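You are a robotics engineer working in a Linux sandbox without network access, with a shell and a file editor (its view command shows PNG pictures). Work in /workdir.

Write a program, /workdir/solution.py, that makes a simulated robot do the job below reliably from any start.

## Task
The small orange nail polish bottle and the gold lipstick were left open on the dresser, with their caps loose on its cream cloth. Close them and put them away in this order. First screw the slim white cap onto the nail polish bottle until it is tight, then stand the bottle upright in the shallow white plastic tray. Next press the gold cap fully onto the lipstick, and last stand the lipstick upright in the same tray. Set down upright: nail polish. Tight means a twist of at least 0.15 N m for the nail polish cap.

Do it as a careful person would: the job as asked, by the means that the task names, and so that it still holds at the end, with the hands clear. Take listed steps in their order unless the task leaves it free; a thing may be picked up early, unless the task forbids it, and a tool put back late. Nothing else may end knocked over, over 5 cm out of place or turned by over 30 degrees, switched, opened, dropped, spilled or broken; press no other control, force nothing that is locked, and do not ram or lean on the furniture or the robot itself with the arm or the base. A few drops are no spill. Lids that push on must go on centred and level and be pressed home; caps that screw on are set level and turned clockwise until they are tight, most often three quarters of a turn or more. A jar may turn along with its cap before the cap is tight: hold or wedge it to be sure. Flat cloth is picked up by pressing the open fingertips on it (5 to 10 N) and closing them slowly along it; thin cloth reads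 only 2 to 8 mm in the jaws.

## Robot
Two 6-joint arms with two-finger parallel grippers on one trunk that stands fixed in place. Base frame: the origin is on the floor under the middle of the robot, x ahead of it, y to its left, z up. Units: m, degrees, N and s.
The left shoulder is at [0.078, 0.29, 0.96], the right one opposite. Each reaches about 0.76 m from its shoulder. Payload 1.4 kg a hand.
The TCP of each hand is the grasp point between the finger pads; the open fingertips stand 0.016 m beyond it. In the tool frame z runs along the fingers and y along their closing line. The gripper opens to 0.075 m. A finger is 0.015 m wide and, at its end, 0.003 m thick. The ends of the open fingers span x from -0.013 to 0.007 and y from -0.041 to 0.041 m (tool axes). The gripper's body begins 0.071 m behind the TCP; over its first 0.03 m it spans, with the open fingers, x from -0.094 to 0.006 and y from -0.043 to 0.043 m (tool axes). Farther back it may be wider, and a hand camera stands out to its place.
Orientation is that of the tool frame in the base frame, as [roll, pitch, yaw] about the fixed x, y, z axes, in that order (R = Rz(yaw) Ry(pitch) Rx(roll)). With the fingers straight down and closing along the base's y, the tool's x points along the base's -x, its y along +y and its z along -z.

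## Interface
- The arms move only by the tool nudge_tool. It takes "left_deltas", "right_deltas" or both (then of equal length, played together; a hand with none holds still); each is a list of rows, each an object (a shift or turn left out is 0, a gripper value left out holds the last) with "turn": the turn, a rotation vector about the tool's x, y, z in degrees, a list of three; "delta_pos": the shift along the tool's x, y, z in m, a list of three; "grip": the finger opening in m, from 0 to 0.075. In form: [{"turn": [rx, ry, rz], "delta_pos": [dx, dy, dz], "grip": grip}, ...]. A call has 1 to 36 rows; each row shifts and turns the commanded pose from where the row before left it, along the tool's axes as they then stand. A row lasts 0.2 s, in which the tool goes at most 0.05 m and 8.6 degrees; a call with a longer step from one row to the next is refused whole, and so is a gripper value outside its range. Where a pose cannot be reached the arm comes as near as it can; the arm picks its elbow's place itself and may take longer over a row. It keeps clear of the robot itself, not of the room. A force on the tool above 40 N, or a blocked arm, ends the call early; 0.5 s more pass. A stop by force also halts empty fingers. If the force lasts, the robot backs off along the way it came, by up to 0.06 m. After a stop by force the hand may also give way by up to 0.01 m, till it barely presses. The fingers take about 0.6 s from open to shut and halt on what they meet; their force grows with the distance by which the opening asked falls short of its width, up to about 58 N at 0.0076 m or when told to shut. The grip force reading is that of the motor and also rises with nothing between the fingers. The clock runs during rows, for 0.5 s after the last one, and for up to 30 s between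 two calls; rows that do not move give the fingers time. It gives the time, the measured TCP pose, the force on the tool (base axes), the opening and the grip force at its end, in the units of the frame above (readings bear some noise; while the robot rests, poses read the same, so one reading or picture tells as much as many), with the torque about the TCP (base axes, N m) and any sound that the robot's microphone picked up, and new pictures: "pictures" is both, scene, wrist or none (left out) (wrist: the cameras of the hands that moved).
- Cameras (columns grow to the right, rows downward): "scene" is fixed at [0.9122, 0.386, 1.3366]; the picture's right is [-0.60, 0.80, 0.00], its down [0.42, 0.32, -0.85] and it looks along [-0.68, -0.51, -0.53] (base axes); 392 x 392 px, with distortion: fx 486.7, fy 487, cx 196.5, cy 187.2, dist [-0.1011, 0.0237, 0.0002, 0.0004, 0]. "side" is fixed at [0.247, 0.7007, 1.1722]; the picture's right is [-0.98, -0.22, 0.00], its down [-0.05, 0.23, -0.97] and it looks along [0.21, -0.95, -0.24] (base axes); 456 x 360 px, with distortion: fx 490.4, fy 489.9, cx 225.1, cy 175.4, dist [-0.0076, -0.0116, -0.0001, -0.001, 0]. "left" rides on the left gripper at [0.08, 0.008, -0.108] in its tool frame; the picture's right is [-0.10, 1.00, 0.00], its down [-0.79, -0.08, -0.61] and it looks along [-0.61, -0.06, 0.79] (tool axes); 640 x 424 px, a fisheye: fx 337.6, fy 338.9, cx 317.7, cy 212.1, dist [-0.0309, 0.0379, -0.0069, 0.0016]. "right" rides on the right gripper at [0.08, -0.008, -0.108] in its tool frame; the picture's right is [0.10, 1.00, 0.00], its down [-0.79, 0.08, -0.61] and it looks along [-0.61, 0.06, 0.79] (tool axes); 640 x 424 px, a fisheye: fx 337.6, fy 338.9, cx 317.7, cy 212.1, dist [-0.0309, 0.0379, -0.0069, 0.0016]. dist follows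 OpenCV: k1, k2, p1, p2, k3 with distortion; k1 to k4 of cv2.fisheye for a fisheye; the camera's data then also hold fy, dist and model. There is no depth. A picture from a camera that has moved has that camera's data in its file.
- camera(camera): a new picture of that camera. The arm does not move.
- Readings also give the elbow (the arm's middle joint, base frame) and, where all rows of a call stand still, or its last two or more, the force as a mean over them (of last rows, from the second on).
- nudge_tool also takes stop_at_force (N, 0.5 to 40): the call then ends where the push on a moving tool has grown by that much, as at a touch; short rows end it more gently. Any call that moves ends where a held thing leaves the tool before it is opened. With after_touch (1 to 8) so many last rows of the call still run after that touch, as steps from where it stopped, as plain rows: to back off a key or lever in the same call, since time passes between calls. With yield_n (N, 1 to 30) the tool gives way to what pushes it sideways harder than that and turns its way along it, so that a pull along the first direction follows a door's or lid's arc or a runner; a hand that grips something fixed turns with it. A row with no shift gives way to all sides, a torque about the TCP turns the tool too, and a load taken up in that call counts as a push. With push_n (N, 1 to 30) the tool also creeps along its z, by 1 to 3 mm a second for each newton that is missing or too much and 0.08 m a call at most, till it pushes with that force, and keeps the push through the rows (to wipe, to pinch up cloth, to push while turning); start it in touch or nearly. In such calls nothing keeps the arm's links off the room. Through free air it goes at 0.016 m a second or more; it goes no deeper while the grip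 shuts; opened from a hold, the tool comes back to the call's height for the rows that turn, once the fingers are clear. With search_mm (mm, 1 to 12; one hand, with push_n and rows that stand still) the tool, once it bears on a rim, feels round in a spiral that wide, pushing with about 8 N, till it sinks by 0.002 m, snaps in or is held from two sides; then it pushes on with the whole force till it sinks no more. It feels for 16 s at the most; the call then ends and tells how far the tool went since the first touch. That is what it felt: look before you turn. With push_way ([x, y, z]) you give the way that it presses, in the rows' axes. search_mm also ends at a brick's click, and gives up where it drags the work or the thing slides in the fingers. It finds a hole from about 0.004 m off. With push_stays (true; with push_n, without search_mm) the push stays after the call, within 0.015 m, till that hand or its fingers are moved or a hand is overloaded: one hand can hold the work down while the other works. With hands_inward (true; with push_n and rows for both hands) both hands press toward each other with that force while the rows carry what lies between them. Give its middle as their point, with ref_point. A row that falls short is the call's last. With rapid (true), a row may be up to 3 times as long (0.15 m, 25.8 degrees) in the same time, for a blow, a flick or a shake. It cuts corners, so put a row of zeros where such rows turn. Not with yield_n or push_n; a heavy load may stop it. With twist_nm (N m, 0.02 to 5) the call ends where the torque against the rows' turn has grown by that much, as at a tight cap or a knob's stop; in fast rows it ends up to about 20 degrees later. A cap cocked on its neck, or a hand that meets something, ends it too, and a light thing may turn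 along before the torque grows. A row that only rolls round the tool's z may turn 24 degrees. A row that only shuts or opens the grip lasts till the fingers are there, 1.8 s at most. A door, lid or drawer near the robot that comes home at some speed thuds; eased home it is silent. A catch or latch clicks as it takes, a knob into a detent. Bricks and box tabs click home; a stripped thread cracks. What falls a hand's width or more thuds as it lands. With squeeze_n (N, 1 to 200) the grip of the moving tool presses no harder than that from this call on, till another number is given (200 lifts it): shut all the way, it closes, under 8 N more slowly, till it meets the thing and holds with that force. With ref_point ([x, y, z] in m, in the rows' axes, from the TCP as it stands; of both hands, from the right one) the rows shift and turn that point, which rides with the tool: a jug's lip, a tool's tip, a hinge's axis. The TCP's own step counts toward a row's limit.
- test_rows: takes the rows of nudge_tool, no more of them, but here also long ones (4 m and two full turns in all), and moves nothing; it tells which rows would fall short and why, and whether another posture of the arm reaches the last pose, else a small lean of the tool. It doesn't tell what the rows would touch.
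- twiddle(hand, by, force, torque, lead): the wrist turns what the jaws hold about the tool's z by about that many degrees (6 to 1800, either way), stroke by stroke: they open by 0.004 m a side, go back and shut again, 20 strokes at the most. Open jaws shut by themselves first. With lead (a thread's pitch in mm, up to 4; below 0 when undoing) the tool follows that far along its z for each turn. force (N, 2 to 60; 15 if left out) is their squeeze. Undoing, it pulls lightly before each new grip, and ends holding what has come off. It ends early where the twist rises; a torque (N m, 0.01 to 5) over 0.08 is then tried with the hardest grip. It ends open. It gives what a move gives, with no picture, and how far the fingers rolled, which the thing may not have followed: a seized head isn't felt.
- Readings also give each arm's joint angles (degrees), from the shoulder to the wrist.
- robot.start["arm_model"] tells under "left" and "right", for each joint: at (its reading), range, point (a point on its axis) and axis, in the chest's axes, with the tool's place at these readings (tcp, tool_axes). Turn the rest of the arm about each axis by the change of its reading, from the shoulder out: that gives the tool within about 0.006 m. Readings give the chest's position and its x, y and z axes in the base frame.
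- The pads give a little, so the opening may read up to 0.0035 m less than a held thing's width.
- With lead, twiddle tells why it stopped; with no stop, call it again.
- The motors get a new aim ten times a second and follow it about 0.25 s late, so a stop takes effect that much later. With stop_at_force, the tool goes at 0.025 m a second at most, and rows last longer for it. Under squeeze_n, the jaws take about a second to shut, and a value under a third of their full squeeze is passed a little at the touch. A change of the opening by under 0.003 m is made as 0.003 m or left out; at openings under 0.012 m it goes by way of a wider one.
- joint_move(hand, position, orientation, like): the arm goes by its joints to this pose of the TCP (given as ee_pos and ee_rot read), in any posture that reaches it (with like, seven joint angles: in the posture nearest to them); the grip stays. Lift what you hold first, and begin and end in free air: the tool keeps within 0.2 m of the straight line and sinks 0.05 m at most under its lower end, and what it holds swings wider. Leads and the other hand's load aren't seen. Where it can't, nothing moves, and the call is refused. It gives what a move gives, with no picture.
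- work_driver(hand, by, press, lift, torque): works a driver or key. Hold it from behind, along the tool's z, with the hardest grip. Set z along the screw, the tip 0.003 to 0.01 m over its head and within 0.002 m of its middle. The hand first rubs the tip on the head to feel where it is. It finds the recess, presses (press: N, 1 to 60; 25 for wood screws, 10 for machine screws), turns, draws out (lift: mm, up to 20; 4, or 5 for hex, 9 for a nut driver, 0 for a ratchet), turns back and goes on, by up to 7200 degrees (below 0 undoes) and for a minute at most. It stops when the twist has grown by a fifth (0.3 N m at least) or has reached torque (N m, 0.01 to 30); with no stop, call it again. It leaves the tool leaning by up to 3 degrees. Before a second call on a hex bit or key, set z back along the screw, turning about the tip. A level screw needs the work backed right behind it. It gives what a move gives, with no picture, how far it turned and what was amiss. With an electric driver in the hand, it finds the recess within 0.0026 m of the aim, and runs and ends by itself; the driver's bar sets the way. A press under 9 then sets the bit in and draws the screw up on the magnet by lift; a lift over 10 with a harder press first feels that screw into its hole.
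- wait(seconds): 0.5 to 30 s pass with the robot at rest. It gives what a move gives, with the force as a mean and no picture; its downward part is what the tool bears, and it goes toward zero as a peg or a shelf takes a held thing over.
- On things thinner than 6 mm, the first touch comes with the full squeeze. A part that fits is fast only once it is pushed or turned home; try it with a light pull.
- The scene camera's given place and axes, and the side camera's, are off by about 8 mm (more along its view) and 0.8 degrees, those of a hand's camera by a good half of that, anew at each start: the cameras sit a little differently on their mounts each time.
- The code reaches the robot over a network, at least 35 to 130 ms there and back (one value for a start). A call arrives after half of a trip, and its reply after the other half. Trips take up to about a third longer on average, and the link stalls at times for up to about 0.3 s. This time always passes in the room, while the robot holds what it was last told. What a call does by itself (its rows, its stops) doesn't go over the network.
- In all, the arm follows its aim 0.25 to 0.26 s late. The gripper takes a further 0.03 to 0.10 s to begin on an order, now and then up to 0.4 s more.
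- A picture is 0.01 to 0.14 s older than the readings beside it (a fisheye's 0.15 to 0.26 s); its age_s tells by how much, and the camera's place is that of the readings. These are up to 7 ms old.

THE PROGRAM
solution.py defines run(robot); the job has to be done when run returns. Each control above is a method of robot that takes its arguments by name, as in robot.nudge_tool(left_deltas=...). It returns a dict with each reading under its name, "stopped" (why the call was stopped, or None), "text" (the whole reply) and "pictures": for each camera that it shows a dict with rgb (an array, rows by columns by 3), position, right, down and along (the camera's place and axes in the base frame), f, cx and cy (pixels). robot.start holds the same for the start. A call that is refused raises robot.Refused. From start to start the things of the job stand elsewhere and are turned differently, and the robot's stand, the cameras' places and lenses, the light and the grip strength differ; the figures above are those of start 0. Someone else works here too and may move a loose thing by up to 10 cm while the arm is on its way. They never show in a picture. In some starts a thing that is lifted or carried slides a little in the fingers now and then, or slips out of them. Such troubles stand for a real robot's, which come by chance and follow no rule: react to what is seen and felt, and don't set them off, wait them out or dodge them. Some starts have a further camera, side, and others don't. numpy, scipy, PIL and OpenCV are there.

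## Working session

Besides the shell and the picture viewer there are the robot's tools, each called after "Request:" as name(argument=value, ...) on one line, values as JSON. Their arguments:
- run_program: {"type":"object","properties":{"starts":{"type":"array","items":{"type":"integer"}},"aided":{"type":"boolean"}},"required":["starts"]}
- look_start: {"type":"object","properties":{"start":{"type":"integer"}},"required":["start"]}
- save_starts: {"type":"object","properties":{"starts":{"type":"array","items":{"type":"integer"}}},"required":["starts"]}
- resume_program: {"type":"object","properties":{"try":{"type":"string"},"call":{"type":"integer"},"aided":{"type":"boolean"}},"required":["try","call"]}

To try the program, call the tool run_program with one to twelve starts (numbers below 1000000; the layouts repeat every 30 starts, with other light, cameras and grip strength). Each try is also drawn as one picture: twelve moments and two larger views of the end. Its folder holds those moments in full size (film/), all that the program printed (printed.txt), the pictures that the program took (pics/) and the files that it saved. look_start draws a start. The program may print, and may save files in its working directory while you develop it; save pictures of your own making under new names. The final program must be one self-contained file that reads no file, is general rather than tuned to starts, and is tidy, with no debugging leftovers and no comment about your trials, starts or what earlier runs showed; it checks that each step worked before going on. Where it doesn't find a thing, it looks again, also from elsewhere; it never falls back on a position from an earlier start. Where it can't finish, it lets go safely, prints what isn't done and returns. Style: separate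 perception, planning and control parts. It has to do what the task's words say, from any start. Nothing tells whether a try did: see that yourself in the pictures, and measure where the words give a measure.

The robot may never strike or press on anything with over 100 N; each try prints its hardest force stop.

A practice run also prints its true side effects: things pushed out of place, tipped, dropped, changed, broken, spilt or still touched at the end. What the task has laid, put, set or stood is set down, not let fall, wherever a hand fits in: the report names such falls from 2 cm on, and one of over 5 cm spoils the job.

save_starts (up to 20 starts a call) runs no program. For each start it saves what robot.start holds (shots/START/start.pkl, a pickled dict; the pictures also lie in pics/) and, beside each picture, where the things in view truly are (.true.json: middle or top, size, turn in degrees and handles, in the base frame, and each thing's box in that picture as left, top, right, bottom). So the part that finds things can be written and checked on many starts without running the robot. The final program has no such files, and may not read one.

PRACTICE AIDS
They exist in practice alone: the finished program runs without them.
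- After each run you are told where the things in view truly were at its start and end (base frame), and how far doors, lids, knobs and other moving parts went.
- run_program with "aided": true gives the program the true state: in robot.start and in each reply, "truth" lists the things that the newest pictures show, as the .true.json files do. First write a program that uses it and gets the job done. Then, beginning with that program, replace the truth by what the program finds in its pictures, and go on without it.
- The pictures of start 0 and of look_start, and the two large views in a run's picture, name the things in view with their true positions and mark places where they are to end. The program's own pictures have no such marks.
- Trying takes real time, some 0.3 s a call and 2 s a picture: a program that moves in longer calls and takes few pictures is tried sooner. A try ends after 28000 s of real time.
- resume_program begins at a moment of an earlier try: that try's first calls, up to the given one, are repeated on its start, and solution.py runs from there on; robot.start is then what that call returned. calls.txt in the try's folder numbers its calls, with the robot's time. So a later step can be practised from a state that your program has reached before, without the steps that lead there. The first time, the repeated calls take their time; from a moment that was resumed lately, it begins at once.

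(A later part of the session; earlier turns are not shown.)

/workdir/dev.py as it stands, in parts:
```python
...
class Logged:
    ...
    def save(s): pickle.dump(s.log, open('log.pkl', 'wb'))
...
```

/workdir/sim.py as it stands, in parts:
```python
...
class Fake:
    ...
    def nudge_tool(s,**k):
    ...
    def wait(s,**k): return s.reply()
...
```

View /workdir/runs/042_start267/film.png

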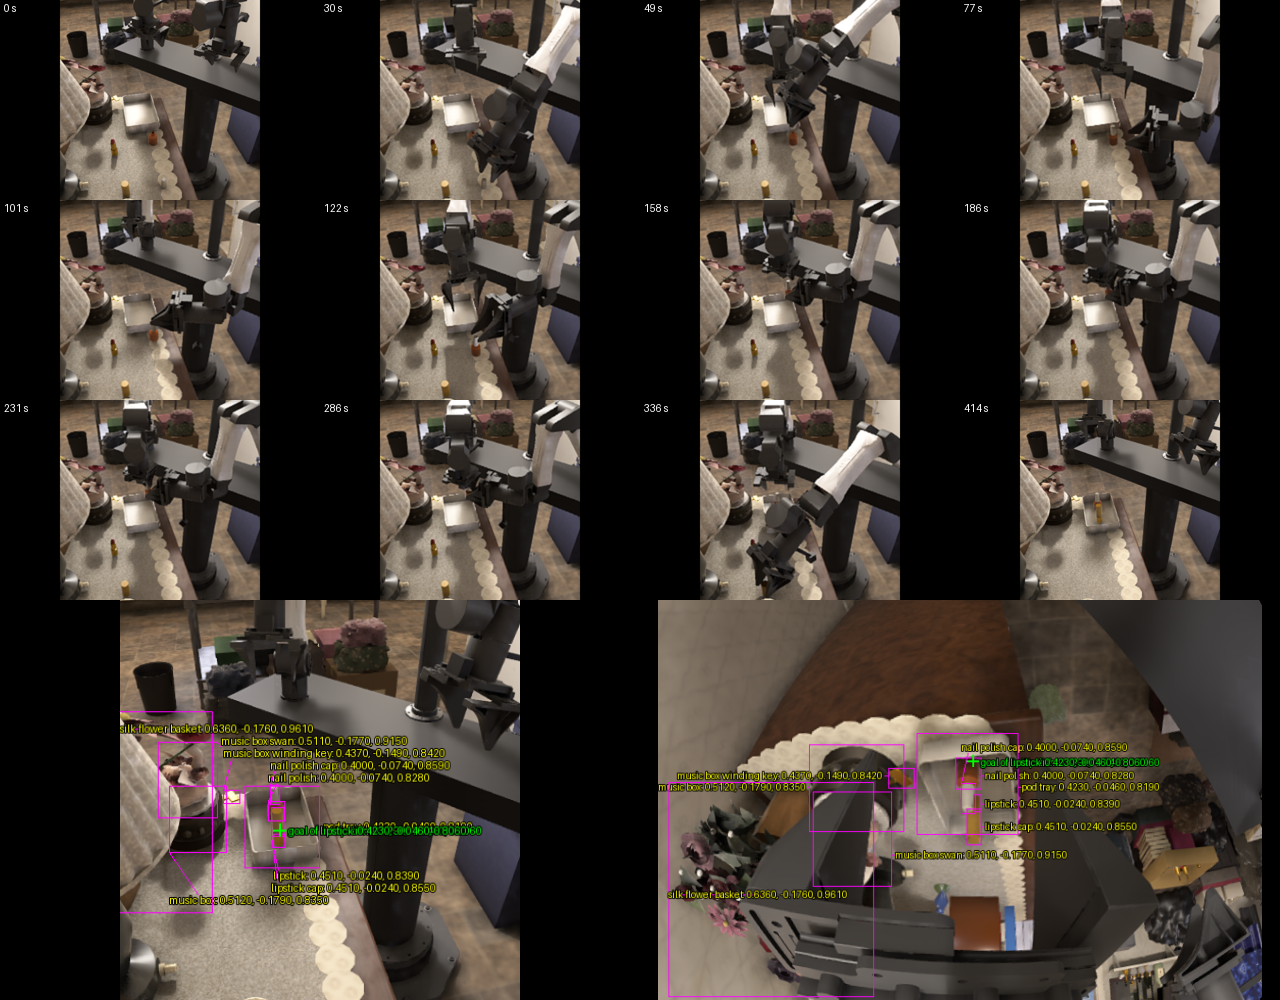

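```bash
cd /workdir && sed -n 400,620p src/6_job.py; head -c 1500 runs/042_start267/calls.txt; echo; grep -n "left the tool" -B3 -A12 runs/042_start267/calls.txt | cut -c1-220 | head -60; cat runs/042_start267/printed.txt; ls runs/042_start267/pics | wc -l; ls runs/042_start267/film
```

```text
    def check_white_cap(self, *hands):
        """Make sure that the white cap is still on the bottle."""
        self.confirm(BOTTLE, *hands)
        if self.eyes.shows_neck():
            self.lose(WHITE_CAP)
            raise Trouble("the white cap has come off")

    def fetch_cap(self, cap, height, squeeze, rise):
        """Have a cap's base standing free and the cap in the left hand, which is to go this high over the base."""
        base = BASES[cap]
        if self.eyes.missed[cap] and not self.eyes.lost:
            self.put_aside(self.left)
        self.locate(base)
        if self.holder(cap) is not self.left:
            self.pick(self.left, cap, height, 41 * DEG, squeeze, place(self.tracker[base], UP * rise))

    def cap_bottle(self):
        tracker = self.tracker
        self.fetch_cap(WHITE_CAP, 0.026, 30, 0.1)
        Fitting(self, WHITE_CAP, BOTTLE, SOLIDS[BOTTLE].height).enter(12 * MM)
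        tracker.seat(BOTTLE, TABLE, 0, spread(1, 1, 0, 0, 0, 0))
        cap = shifted(tracker[BOTTLE], UP * self.CAP_SET_ON)
        tracker.put(WHITE_CAP, BOTTLE, cap, spread(0.1, 0.1, 1, 0.3, 0.3, 0.1))
        self.release(self.left)
        self.check_white_cap(*self.hands)

    def twist(self, readings):
        """The twist (N m) that the right hand puts on the cap, as a mean of so many readings."""
        replies = [self.right.reply] + [self.right.call("wait", seconds=0.5) for _ in range(readings - 1)]
        return np.mean([reply["right_torque"] for reply in replies], axis=0) @ self.tracker[BOTTLE][:3, 2]

    def quarter_turn(self, stiffness):
        """Turn the gripped cap clockwise, in shorter steps as it gets stiff; return the twist that it took lately."""
        right, start, angle = self.right, self.right.pose, 0
        while angle < 80 * DEG:
            step = min(np.interp(stiffness, [0.09, 0.15, 0.22], [15, 5, 2]) * DEG, 90 * DEG - angle)
            right.roll(start, angle, angle + step)
            angle, stiffness = angle + step, max(self.twist(1), 0.9 * stiffness)
            if self.twist(1) > 0.85 * self.TIGHT and self.twist(5) > self.TIGHT:
                self.closed.add(BOTTLE)
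                break
        right.ease()
        right.grip(0.03)
        right.roll(start, angle, 0)
        return stiffness

    def hold_bottle(self):
        """Take the bottle from the side; if there is no room for that, move it to the front first."""
        left, right = self.left, self.right
        self.locate(BOTTLE)
        planner = self.plan(left, opening=0.047, work=(BOTTLE, WHITE_CAP), alone=True)
        tool = planner.level_grasp()
        if min(planner.gaps(tool)) < 0.25:
            self.rest(right)
            height, pitch = (0.058, 25) if self.tracker.is_over_tray(self.tracker.middle(BOTTLE), 0.03) else (0.02, 55)
            self.pick(left, BOTTLE, height, pitch * DEG, 45)
            self.put_aside(left)
            tool = self.plan(left, opening=0.047, work=(BOTTLE, WHITE_CAP), alone=True).level_grasp()
        self.look_on(right, place(self.tracker[BOTTLE], UP * 0.035), tool)
        self.take(left, BOTTLE, tool, 0.047, 55, watcher=right)
        left.lift(0.02)

    def screw(self):
        """Hold the bottle in the left hand and turn the cap with the right."""
        tracker, left, right = self.tracker, self.left, self.right
        if not self.grips_body(left):
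            self.hold_bottle()
        tool = self.plan(left, alone=True).screwing_pose()
        right.grip(0.03)
        cap = tool @ inverse(left.pose) @ tracker[WHITE_CAP]
        azimuth = self.plan(right, alone=True).turning(cap, hand_azimuth(tool))[1]
        self.go(right, self.plan(right, other_goal=tool).watch(tool[:3, 3], azimuth, 0.06, 0.12, 20 * DEG))
        self.go(left, tool)
        self.check_white_cap(left, right)
        height = np.clip(0.007 + place(inverse(tracker[BOTTLE]), left.pose[:3, 3])[2], 0.025, 0.038)
        right.settle(down_the_axis(tracker[WHITE_CAP], 0.057, azimuth), within=1.5 * MM, tries=2)
        stiffness = 0.2
        for _ in range(10):
            self.confirm(BOTTLE, left, right)
            right.settle(down_the_axis(tracker[WHITE_CAP], height, azimuth), 5 * MM, 1 * MM)
            self.shut(right, WHITE_CAP, 45)
            tracker.loosen(WHITE_CAP, spread(0, 0, 1, 0, 0, 0))
            tracker.loosen(BOTTLE, spread(1, 1, 1, 2, 2, 0))
            stiffness = self.quarter_turn(stiffness)
            if BOTTLE in self.closed:
                return right.hop(backed(right.pose, 0.035))
        raise Trouble("the white cap does not get tight")

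    def view_tray(self, watcher, name, turn):
        """Look at the tray from where the other hand will not need room to bring a thing."""
        planner, middle = self.plan(self.other(watcher), alone=True), place(self.tracker[TRAY], UP * Tray.HEIGHT)
        planner = self.plan(watcher, other_goal=shifted(planner.bring(name, planner.tray_feet(name)), UP * 0.05))
        self.go(watcher, planner.watch(middle, planner.outward(middle) + turn, 0.13, 0.12, 30 * DEG))
        self.eyes.look(watcher.side)

    def stow(self, name):
        """Stand a closed thing in the tray, which the other hand's camera watches."""
        if not self.holder(name):
            self.locate(name)
            if self.is_stowed(name):
                return
            hand = self.nearer(self.tracker.middle(name))
            self.rest(self.other(hand))
            self.pick(hand, name, 0.058, 25 * DEG, 45, place(self.tracker[TRAY], UP * 0.1))
        hand = self.holder(name)
        watcher = self.other(hand)
        watcher.open_wide()
        self.eyes.views = []
        self.view_tray(watcher, name, 0)
        if not self.eyes.sees_tray():
            for turn in (25 * DEG, -25 * DEG):
                self.view_tray(watcher, name, turn)
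            self.eyes.find_tray()
            self.view_tray(watcher, name, 0)
        foot = self.hover(hand, name, self.plan(hand).tray_feet(name), 0.055)
        if not self.eyes.sees_tray():
            self.eyes.look(hand.side)
            if not self.eyes.sees_tray():
                raise Trouble("neither camera shows the tray")
        self.set_down(hand, name, foot)

    def pass_bottle(self):
        """The right hand takes the bottle by its tight cap, since the level left hand does not fit into the tray."""
        left, right, bottle = self.left, self.right, self.tracker[BOTTLE]
        left.hop(held_upright(left.pose, bottle, bottle[:3, 3], hand_azimuth(left.pose)))
        self.take(right, BOTTLE, self.plan(right, opening=0.034, alone=True).takeover(), 0.034, 45)
        self.release(left)
        self.confirm(BOTTLE, right, left)

    def stow_bottle(self):
        if self.grips_body(self.left):
            self.pass_bottle()
        self.stow(BOTTLE)

    def cap_lipstick(self):
        self.right.open_wide()
        self.fetch_cap(GOLD_CAP, 0.034, 50, 0.135)
        fitting = Fitting(self, GOLD_CAP, LIPSTICK, self.SLEEVE_RIM)
        fitting.rehearse(UP * (SOLIDS[LIPSTICK].height + 3 * MM), 8 * MM, 0.8 * MM)
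        fitting.lower(self.SLEEVE_RIM + 7 * MM)
        fitting.enter(6 * MM)
        fitting.lower(self.CAP_RESTING - 2 * MM)
        fitting.look()
        if fitting.gap[2] > self.CAP_RESTING + 4 * MM:
            raise Trouble("the gold cap sticks on the sleeve")

    def press_cap(self):
        aside = (self.tracker[LIPSTICK] - self.tracker[GOLD_CAP])[:3, 3] * [1, 1, 0]
        self.left.press(shifted(self.left.pose, aside), 35)

    def draw_near(self):
        """Slide the lipstick by its loose cap toward the arm, and let go."""
        tracker, left = self.tracker, self.left
        planner = self.plan(left, work=[LIPSTICK])
        tool = planner.bring(GOLD_CAP, [(cost, foot + UP * (self.CAP_RESTING + 4 * MM))
                                        for cost, foot in planner.cloth_feet(0.08)])
        left.lift(4 * MM)
        left.slide(tool, 3 * MM)
        under_cap = pose([*tracker[GOLD_CAP][:2, 3], tracker.table_height])
        tracker.put(LIPSTICK, TABLE, under_cap, spread(2, 2, 0.3, 2, 2, 0.1))
        self.confirm(LIPSTICK, left)
        fall = tracker[GOLD_CAP][2, 3] - tracker.table_height - self.CAP_RESTING + 1 * MM
        left.sink(shifted(left.pose, -UP * fall), fall, lift_first=False)
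        left.grip(0.04)
        tracker.seat(LIPSTICK, TABLE, 0, spread(1, 1, 0, 0, 0, 0))
        cap = shifted(tracker[LIPSTICK], UP * self.CAP_RESTING)
        tracker.put(GOLD_CAP, LIPSTICK, cap, spread(0.3, 0.3, 0.5, 1, 1, 0.1))

    def press(self):
        """Press the cap until it snaps, if need be nearer to the arm and from above, and try it by lifting."""
        tracker, left = self.tracker, self.left
        self.rest(self.right)
        left.snapped = False
        if self.holder(GOLD_CAP):
            self.press_cap()
            if not left.snapped:
                self.draw_near()
        if not left.snapped:
            self.locate(LIPSTICK)
            planner = self.plan(left, work=[LIPSTICK, GOLD_CAP])
            tool = planner.grasp(GOLD_CAP, 0.032, 28 * DEG, place(tracker[TRAY], UP * 0.1))
            self.take(left, GOLD_CAP, tool, 0.04, 55)
            self.press_cap()
        left.lift(0.02)
        self.eyes.look(LEFT, ())
        if self.eyes.shows(LIPSTICK, tracker[LIPSTICK], 5 * MM):
            raise Trouble("the gold cap does not hold on the lipstick")
        cap = tracker[GOLD_CAP]
        tracker.put(LIPSTICK, LEFT, cap @ pose(-UP * self.CAP_SNAPPED), spread(1.5, 1.5, 1.5, 2, 2, 0.1))
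        tracker.put(GOLD_CAP, LIPSTICK, cap, spread(0.1, 0.1, 0.5, 0.1, 0.1, 0.1))
        self.closed.add(LIPSTICK)

    def stow_lipstick(self):
        self.stow(LIPSTICK)
        for name in (BOTTLE, LIPSTICK):
            self.confirm(name, *self.hands)

    def run(self):
        in_a_row = 0
        while self.open_steps() and self.troubles < self.PATIENCE:
            in_a_row = 0 if attempt(*self.open_steps()[0]) else in_a_row + 1
            if in_a_row:
                self.troubles += 1
                for hand in self.hands:
                    attempt("get clear", self.get_clear, hand)
            if in_a_row > 1:
                for hand in self.hands:
                    attempt("let go", self.put_aside, hand)
        undone = [words for words, _ in self.open_steps()]
        for hand in (self.left, self.right):
            attempt("let go", self.put_aside, hand)
            attempt("draw back", self.rest, hand)
        print("Not done: " + "; ".join(undone) + "." if undone else "Done.")


def attempt(words, step, *arguments):
    """Carry out a step; tell whether it went without trouble."""
    try:
        step(*arguments)
    except (Trouble, ValueError, cv2.error) as trouble:
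        print(f"Trying to {words}: {trouble}")
1 3.2 s nudge_tool
2 6.9 s nudge_tool
3 7.0 s camera
4 10.8 s nudge_tool
5 10.9 s camera
6 14.7 s nudge_tool
7 14.7 s camera
8 17.7 s nudge_tool
9 17.7 s camera
10 22.8 s nudge_tool
11 22.9 s camera
12 24.3 s nudge_tool
13 27.5 s nudge_tool
14 27.6 s camera
15 29.6 s nudge_tool
16 30.7 s nudge_tool
17 30.8 s camera
18 33.2 s nudge_tool
19 34.4 s nudge_tool
20 34.4 s camera
21 35.8 s nudge_tool
22 37.0 s nudge_tool
23 38.1 s nudge_tool
24 39.9 s nudge_tool
25 40.0 s camera
26 41.8 s nudge_tool
27 45.0 s nudge_tool
28 45.0 s camera
29 49.1 s nudge_tool
30 49.2 s camera
31 49.5 s camera
32 49.9 s camera
33 53.9 s nudge_tool
34 53.9 s camera
35 54.3 s camera
36 58.3 s nudge_tool
37 62.1 s nudge_tool
38 64.5 s nudge_tool
39 64.5 s camera
40 64.8 s camera
41 66.0 s nudge_tool
42 67.8 s nudge_tool
43 67.8 s camera
44 68.1 s camera
45 70.3 s nudge_tool
46 71.7 s nudge_tool
47 77.2 s nudge_tool
48 77.2 s camera
49 79.0 s nudge_tool
50 80.2 s nudge_tool
51 80.2 s camera
52 82.8 s nudge_tool
53 84.0 s nudge_tool
54 84.1 s camera
55 85.4 s nudge_tool
56 86.6 s nudge_tool
57 87.8 s nudge_tool
58 88.7 s nudge_tool
59 88.8 s camera
60 90.4 s nudge_tool
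61 92.2 s nudge_tool
62 95.4 s nudge_tool
63 97.7 s nudge_tool
64 101.0 s nudge_tool
65 102.3 s nudge_tool
66 103.1 s nudge_tool
67 104.7 s nudge_tool
68 108.9 s nudge_tool
69 109.0 s camera
70 109.4 s camera
71 114.3 s nudge_tool
72 114.3 s camera
73 116.0 s nudge_tool
74 117.1 s nudge_tool
75 121.1 s nudge_tool
76 122.1 s nudge_tool
77 123.
Trying to screw the white cap tight: stopped in row 6 (left hand): the held thing left the tool; the commanded pose is now the measured one
Done.
166
00_0s.png
01_30s.png
02_49s.png
03_77s.png
04_101s.png
05_122s.png
06_158s.png
07_186s.png
08_231s.png
09_286s.png
10_336s.png
11_414s.png
```

```bash
cd /workdir && ls runs/042_start271/film; ls runs/042_start267/pics | grep png | tr '\n' ' '; echo; ls runs/042_start271/pics | grep png | tr '\n' ' '; echo; for s in 267 268 269 270 271 272 273 274 275 276 277 278; do echo -n "$s: "; grep wait runs/042_start$s/calls.txt | awk '{printf "%s ", $1}'; echo; done; cmp runs/042_start267/solution.py solution_v5_final.py && echo same
```

```text
00_0s.png
01_27s.png
02_44s.png
03_69s.png
04_100s.png
05_132s.png
06_159s.png
07_200s.png
08_254s.png
09_314s.png
10_373s.png
11_460s.png
000_left.png 000_right.png 000_scene.png 000_side.png 004_left.png 006_left.png 009_left.png 011_left.png 014_right.png 017_left.png 021_left.png 024_left.png 030_left.png 034_right.png 037_left.png 038_left.png 039_right.png 041_left.png 042_right.png 048_left.png 049_right.png 053_right.png 054_left.png 059_right.png 062_right.png 066_right.png 072_right.png 085_left.png 086_right.png 088_right.png 096_left.png 097_right.png 102_right.png 104_right.png 107_right.png 113_right.png 119_left.png 120_right.png 124_left.png 125_right.png 145_left.png 146_right.png 162_left.png 163_right.png 179_left.png 180_right.png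 229_right.png 233_right.png 237_right.png 241_right.png 244_right.png 245_left.png 249_left.png 251_right.png 252_left.png 257_right.png 258_left.png 263_left.png 266_left.png 269_left.png 275_left.png 278_right.png 280_left.png 281_left.png 282_right.png 284_left.png 285_right.png 289_left.png 290_right.png 292_left.png 293_right.png 295_left.png 296_right.png 308_left.png 310_right.png 312_left.png 313_right.png 320_left.png 321_right.png 322_right.png 323_left.png 324_right.png 325_left.png 
000_left.png 000_right.png 000_scene.png 000_side.png 004_left.png 006_left.png 009_left.png 011_left.png 014_right.png 018_left.png 021_left.png 025_left.png 030_left.png 034_right.png 036_left.png 037_left.png 038_right.png 041_left.png 042_right.png 048_left.png 049_right.png 051_left.png 052_right.png 064_left.png 065_right.png 068_left.png 069_right.png 073_left.png 074_right.png 076_left.png 077_right.png 084_left.png 085_right.png 088_right.png 089_left.png 094_right.png 098_right.png 101_right.png 103_right.png 115_left.png 116_right.png 119_right.png 126_left.png 127_right.png 132_right.png 135_right.png 138_right.png 140_right.png 146_left.png 147_right.png 151_left.png 152_right.png 171_left.png 172_right.png 186_left.png 187_right.png 200_left.png 201_right.png 223_right.png 226_right.png 228_right.png 230_right.png 234_right.png 235_left.png 238_left.png 240_right.png 241_left.png 247_right.png 248_left.png 252_left.png 256_left.png 258_left.png 260_left.png 263_right.png 265_left.png 266_left.png 267_right.png 270_left.png 271_right.png 281_left.png 282_right.png 286_left.png 287_right.png 289_left.png 290_right.png 301_left.png 303_right.png 305_left.png 306_right.png 313_left.png 314_right.png 315_right.png 316_left.png 317_right.png 318_left.png 
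267: 161 162 163 164 166 167 168 169 171 172 173 174 176 177 178 179 181 182 183 184 186 187 188 189 
268: 105 106 107 108 119 120 121 122 124 125 126 127 129 130 131 132 134 135 136 137 
269: 120 121 122 123 125 126 127 128 130 131 132 133 135 136 137 138 140 141 142 143 145 146 147 148 
270: 122 123 124 125 128 129 130 131 133 134 135 136 138 139 140 141 143 144 145 146 
271: 179 180 181 182 
272: 119 120 121 122 
273: 131 132 133 134 136 137 138 139 141 142 143 144 
274: 123 124 125 126 128 129 130 131 134 135 136 137 140 141 142 143 
275: 112 113 114 115 126 127 128 129 131 132 133 134 140 141 142 143 145 146 147 148 
276: 117 118 119 120 123 124 125 126 128 129 130 131 133 134 135 136 138 139 140 141 143 144 145 146 148 149 150 151 153 154 155 156 158 159 160 161 
277: 121 122 123 124 126 127 128 129 131 132 133 134 136 137 138 139 
278: 131 132 133 134 136 137 138 139 
same
```

View /workdir/runs/042_start271/film.png

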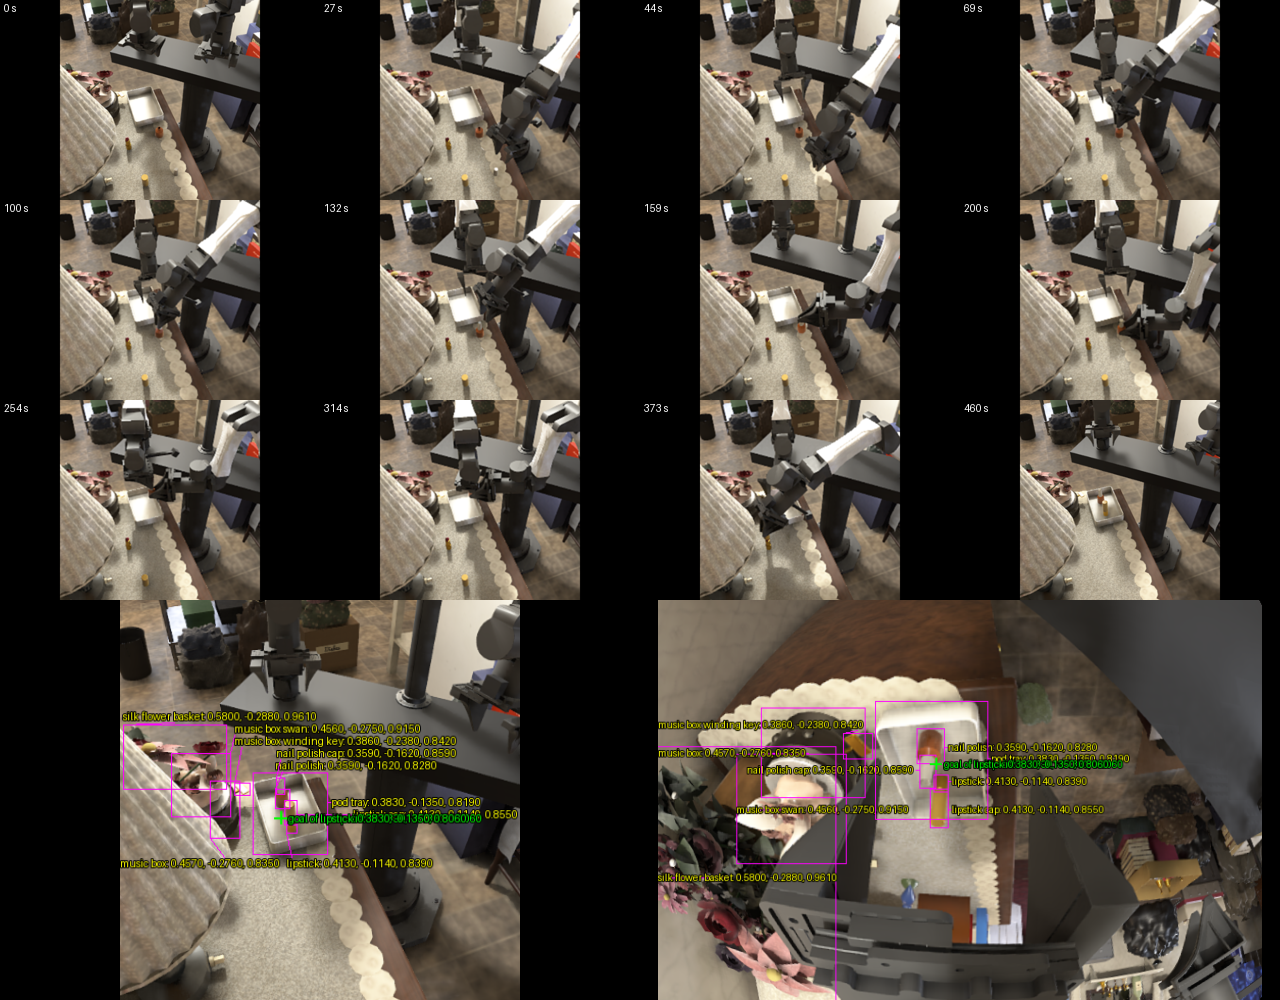

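```bash
cd /workdir && python3 - <<'E'
from PIL import Image
fs=["runs/042_start267/pics/072_right.png","runs/042_start267/pics/088_right.png","runs/042_start271/pics/103_right.png","runs/042_start271/pics/119_right.png"]
im=Image.new("RGB",(1280,848))
for i,f in enumerate(fs): im.paste(Image.open(f).convert("RGB"),(640*(i%2),424*(i//2)))
im.save("pics/slips042.png")
E
cat > probe_twist.py <<'E'
import numpy as np
from scipy.spatial.transform import Rotation

def about_tool(r):
    z = Rotation.from_euler("xyz", r["right_ee_rot"], degrees=True).as_matrix()[:, 2]
    return float(np.dot(r["right_torque"], z))

def mean(robot, n=8):
    return round(np.mean([about_tool(robot.wait(seconds=0.5)) for _ in range(n)]), 3)

def run(robot):
    print("gripping, width", robot.start["right_width"], "twist", mean(robot))
    robot.nudge_tool(right_deltas=[{"grip": 0.03}] + [{}] * 3)
    print("opened", mean(robot))
    robot.nudge_tool(right_deltas=[{"turn": [0, 0, -8]}] * 3 + [{}] * 2)
    print("rolled back empty", mean(robot))
    for step in (10, 10, 2, 2, 2):
        robot.nudge_tool(right_deltas=[{"turn": [0, 0, step]}] + [{}] * 2)
        print("rolled on empty", step, mean(robot, 5))
E
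cp probe_twist.py solution.py
```

```text
(no output)
```

View /workdir/pics/slips042.png

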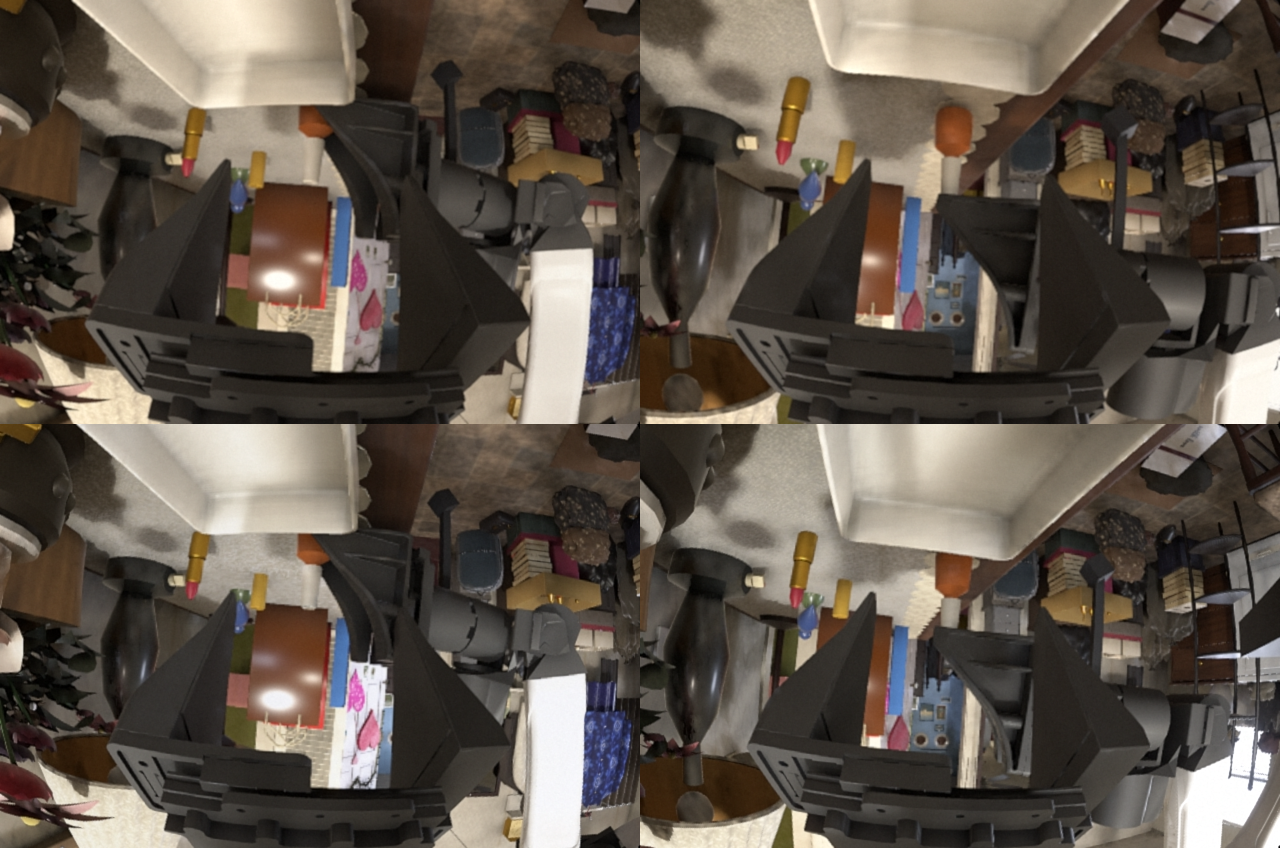

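Request:
resume_program(try="042_start271", call=182)

```text
start 271: the program ran to its end; ended at 363 s after 56 calls; force stops 0; side effects: nail polish is still touched; picture: runs/043_start271/film.png
truly, at the start (base frame, m): nail polish middle [0.477, -0.027, 0.824], turned 153.0 degrees; pod tray top [0.383, -0.135, 0.806], turned 42.0 degrees; lipstick middle [0.569, -0.102, 0.835], turned -48.0 degrees; music box winding key middle [0.386, -0.238, 0.842], turned to -0.0 degrees (shut 0.0, open 360.0); pod tray middle [0.383, -0.135, 0.819], turned 42.0 degrees; music box swan middle [0.456, -0.275, 0.915], turned to 0.1 degrees (shut 0.0, open 360.0); music box middle [0.457, -0.276, 0.835], turned -118.0 degrees; silk flower basket middle [0.58, -0.288, 0.961], turned -48.0 degrees; nail polish cap middle [0.593, 0.081, 0.818], turned -48.0 degrees; lipstick cap middle [0.66, 0.007, 0.824], turned -48.0 degrees
truly, at the end (base frame, m): nail polish middle [0.355, -0.112, 0.881], turned 180.0 degrees; pod tray top [0.383, -0.135, 0.806], turned 42.0 degrees; lipstick middle [0.569, -0.102, 0.835], turned -48.0 degrees; nail polish cap middle [0.354, -0.112, 0.912], turned 51.0 degrees; pod tray middle [0.383, -0.135, 0.819], turned 42.0 degrees; music box winding key middle [0.386, -0.238, 0.842], turned to 0.0 degrees (shut 0.0, open 360.0); music box swan middle [0.456, -0.275, 0.915], turned to 0.1 degrees (shut 0.0, open 360.0); music box middle [0.457, -0.276, 0.835], turned -118.0 degrees; dresser top right drawer middle [0.54, -0.085, 0.623], slid to 0.0 (shut 0.0, open 0.349); lipstick cap middle [0.66, 0.007, 0.824], turned -48.0 degrees; silk flower basket middle [0.58, -0.288, 0.961], turned -48.0 degrees; dresser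 lamp knob middle [0.704, -0.098, 0.82], turned to 0.0 degrees (shut 0.0, open 90.0); lace runner middle [0.729, -0.029, 0.801], turned -48.0 degrees; dresser lamp middle [0.749, -0.148, 1.031], turned -138.0 degrees
truly, parts that move: music box winding key turns from 0 (shut) to 360 (open) degrees: -0 at the start, -0 to -0 on the way, 0 at the end; music box swan turns from 0 (shut) to 360 (open) degrees: 0.1 at the start, 0.1 to 0.1 on the way, 0.1 at the end; dresser lamp knob turns from 0 (shut) to 90 (open) degrees: 0 at the start, 0 to 0 on the way, 0 at the end; dresser top right drawer slides from 0 (shut) to 349 (open) mm: 0 at the start, 0 to 0 on the way, 0 at the end; dresser top left drawer slides from 0 (shut) to 349 (open) mm: 0 at the start, 0 to 0 on the way, 0 at the end
gripping, width 0.014 twist -0.274
opened 0.004
rolled back empty 0.028
rolled on empty 10 -0.038
rolled on empty 10 -0.014
rolled on empty 2 -0.028
rolled on empty 2 -0.032
rolled on empty 2 -0.028
```

Request:
resume_program(try="042_start276", call=161)

```text
start 276: the program ran to its end; ended at 287 s after 56 calls; force stops 0; side effects: nail polish is still touched; picture: runs/044_start276/film.png
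truly, at the start (base frame, m): nail polish middle [0.474, -0.018, 0.824], turned 49.0 degrees; pod tray top [0.402, -0.145, 0.806], turned 43.0 degrees; lipstick middle [0.572, -0.072, 0.835], turned 108.0 degrees; music box winding key middle [0.407, -0.249, 0.842], turned to -0.0 degrees (shut 0.0, open 360.0); pod tray middle [0.402, -0.145, 0.819], turned 43.0 degrees; music box swan middle [0.478, -0.283, 0.915], turned to 0.1 degrees (shut 0.0, open 360.0); music box middle [0.479, -0.285, 0.835], turned -117.0 degrees; silk flower basket middle [0.602, -0.293, 0.961], turned -47.0 degrees; nail polish cap middle [0.605, 0.076, 0.818], turned -47.0 degrees
truly, at the end (base frame, m): nail polish middle [0.362, -0.138, 0.88], turned 64.0 degrees; pod tray top [0.402, -0.145, 0.806], turned 43.0 degrees; lipstick middle [0.572, -0.072, 0.835], turned 108.0 degrees; nail polish cap middle [0.362, -0.138, 0.912], turned 43.0 degrees; pod tray middle [0.402, -0.145, 0.819], turned 43.0 degrees; music box winding key middle [0.407, -0.249, 0.842], turned to -0.0 degrees (shut 0.0, open 360.0); music box swan middle [0.478, -0.283, 0.915], turned to 0.1 degrees (shut 0.0, open 360.0); music box middle [0.479, -0.285, 0.835], turned -117.0 degrees; dresser top right drawer middle [0.557, -0.091, 0.623], slid to 0.0 (shut 0.0, open 0.349); silk flower basket middle [0.602, -0.293, 0.961], turned -47.0 degrees; lipstick cap middle [0.674, 0.003, 0.824], turned -47.0 degrees; dresser lamp knob middle [0.721, -0.1, 0.82], turned to 0.0 degrees (shut 0.0, open 90.0); lace runner middle [0.744, -0.03, 0.801], turned -47.0 degrees; dresser lamp middle [0.768, -0.149, 1.031], turned -137.0 degrees
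truly, parts that move: music box winding key turns from 0 (shut) to 360 (open) degrees: -0 at the start, -0 to -0 on the way, -0 at the end; music box swan turns from 0 (shut) to 360 (open) degrees: 0.1 at the start, 0.1 to 0.1 on the way, 0.1 at the end; dresser lamp knob turns from 0 (shut) to 90 (open) degrees: 0 at the start, 0 to 0 on the way, 0 at the end; dresser top right drawer slides from 0 (shut) to 349 (open) mm: 0 at the start, 0 to 0 on the way, 0 at the end
gripping, width 0.0144 twist -0.249
opened -0.057
rolled back empty 0.023
rolled on empty 10 -0.051
rolled on empty 10 -0.044
rolled on empty 2 -0.023
rolled on empty 2 -0.012
rolled on empty 2 -0.032
```

```bash
cd /workdir && cp solution_v5_final.py solution.py && cmp solution.py runs/042_start267/solution.py && echo restored
```

```text
restored
```

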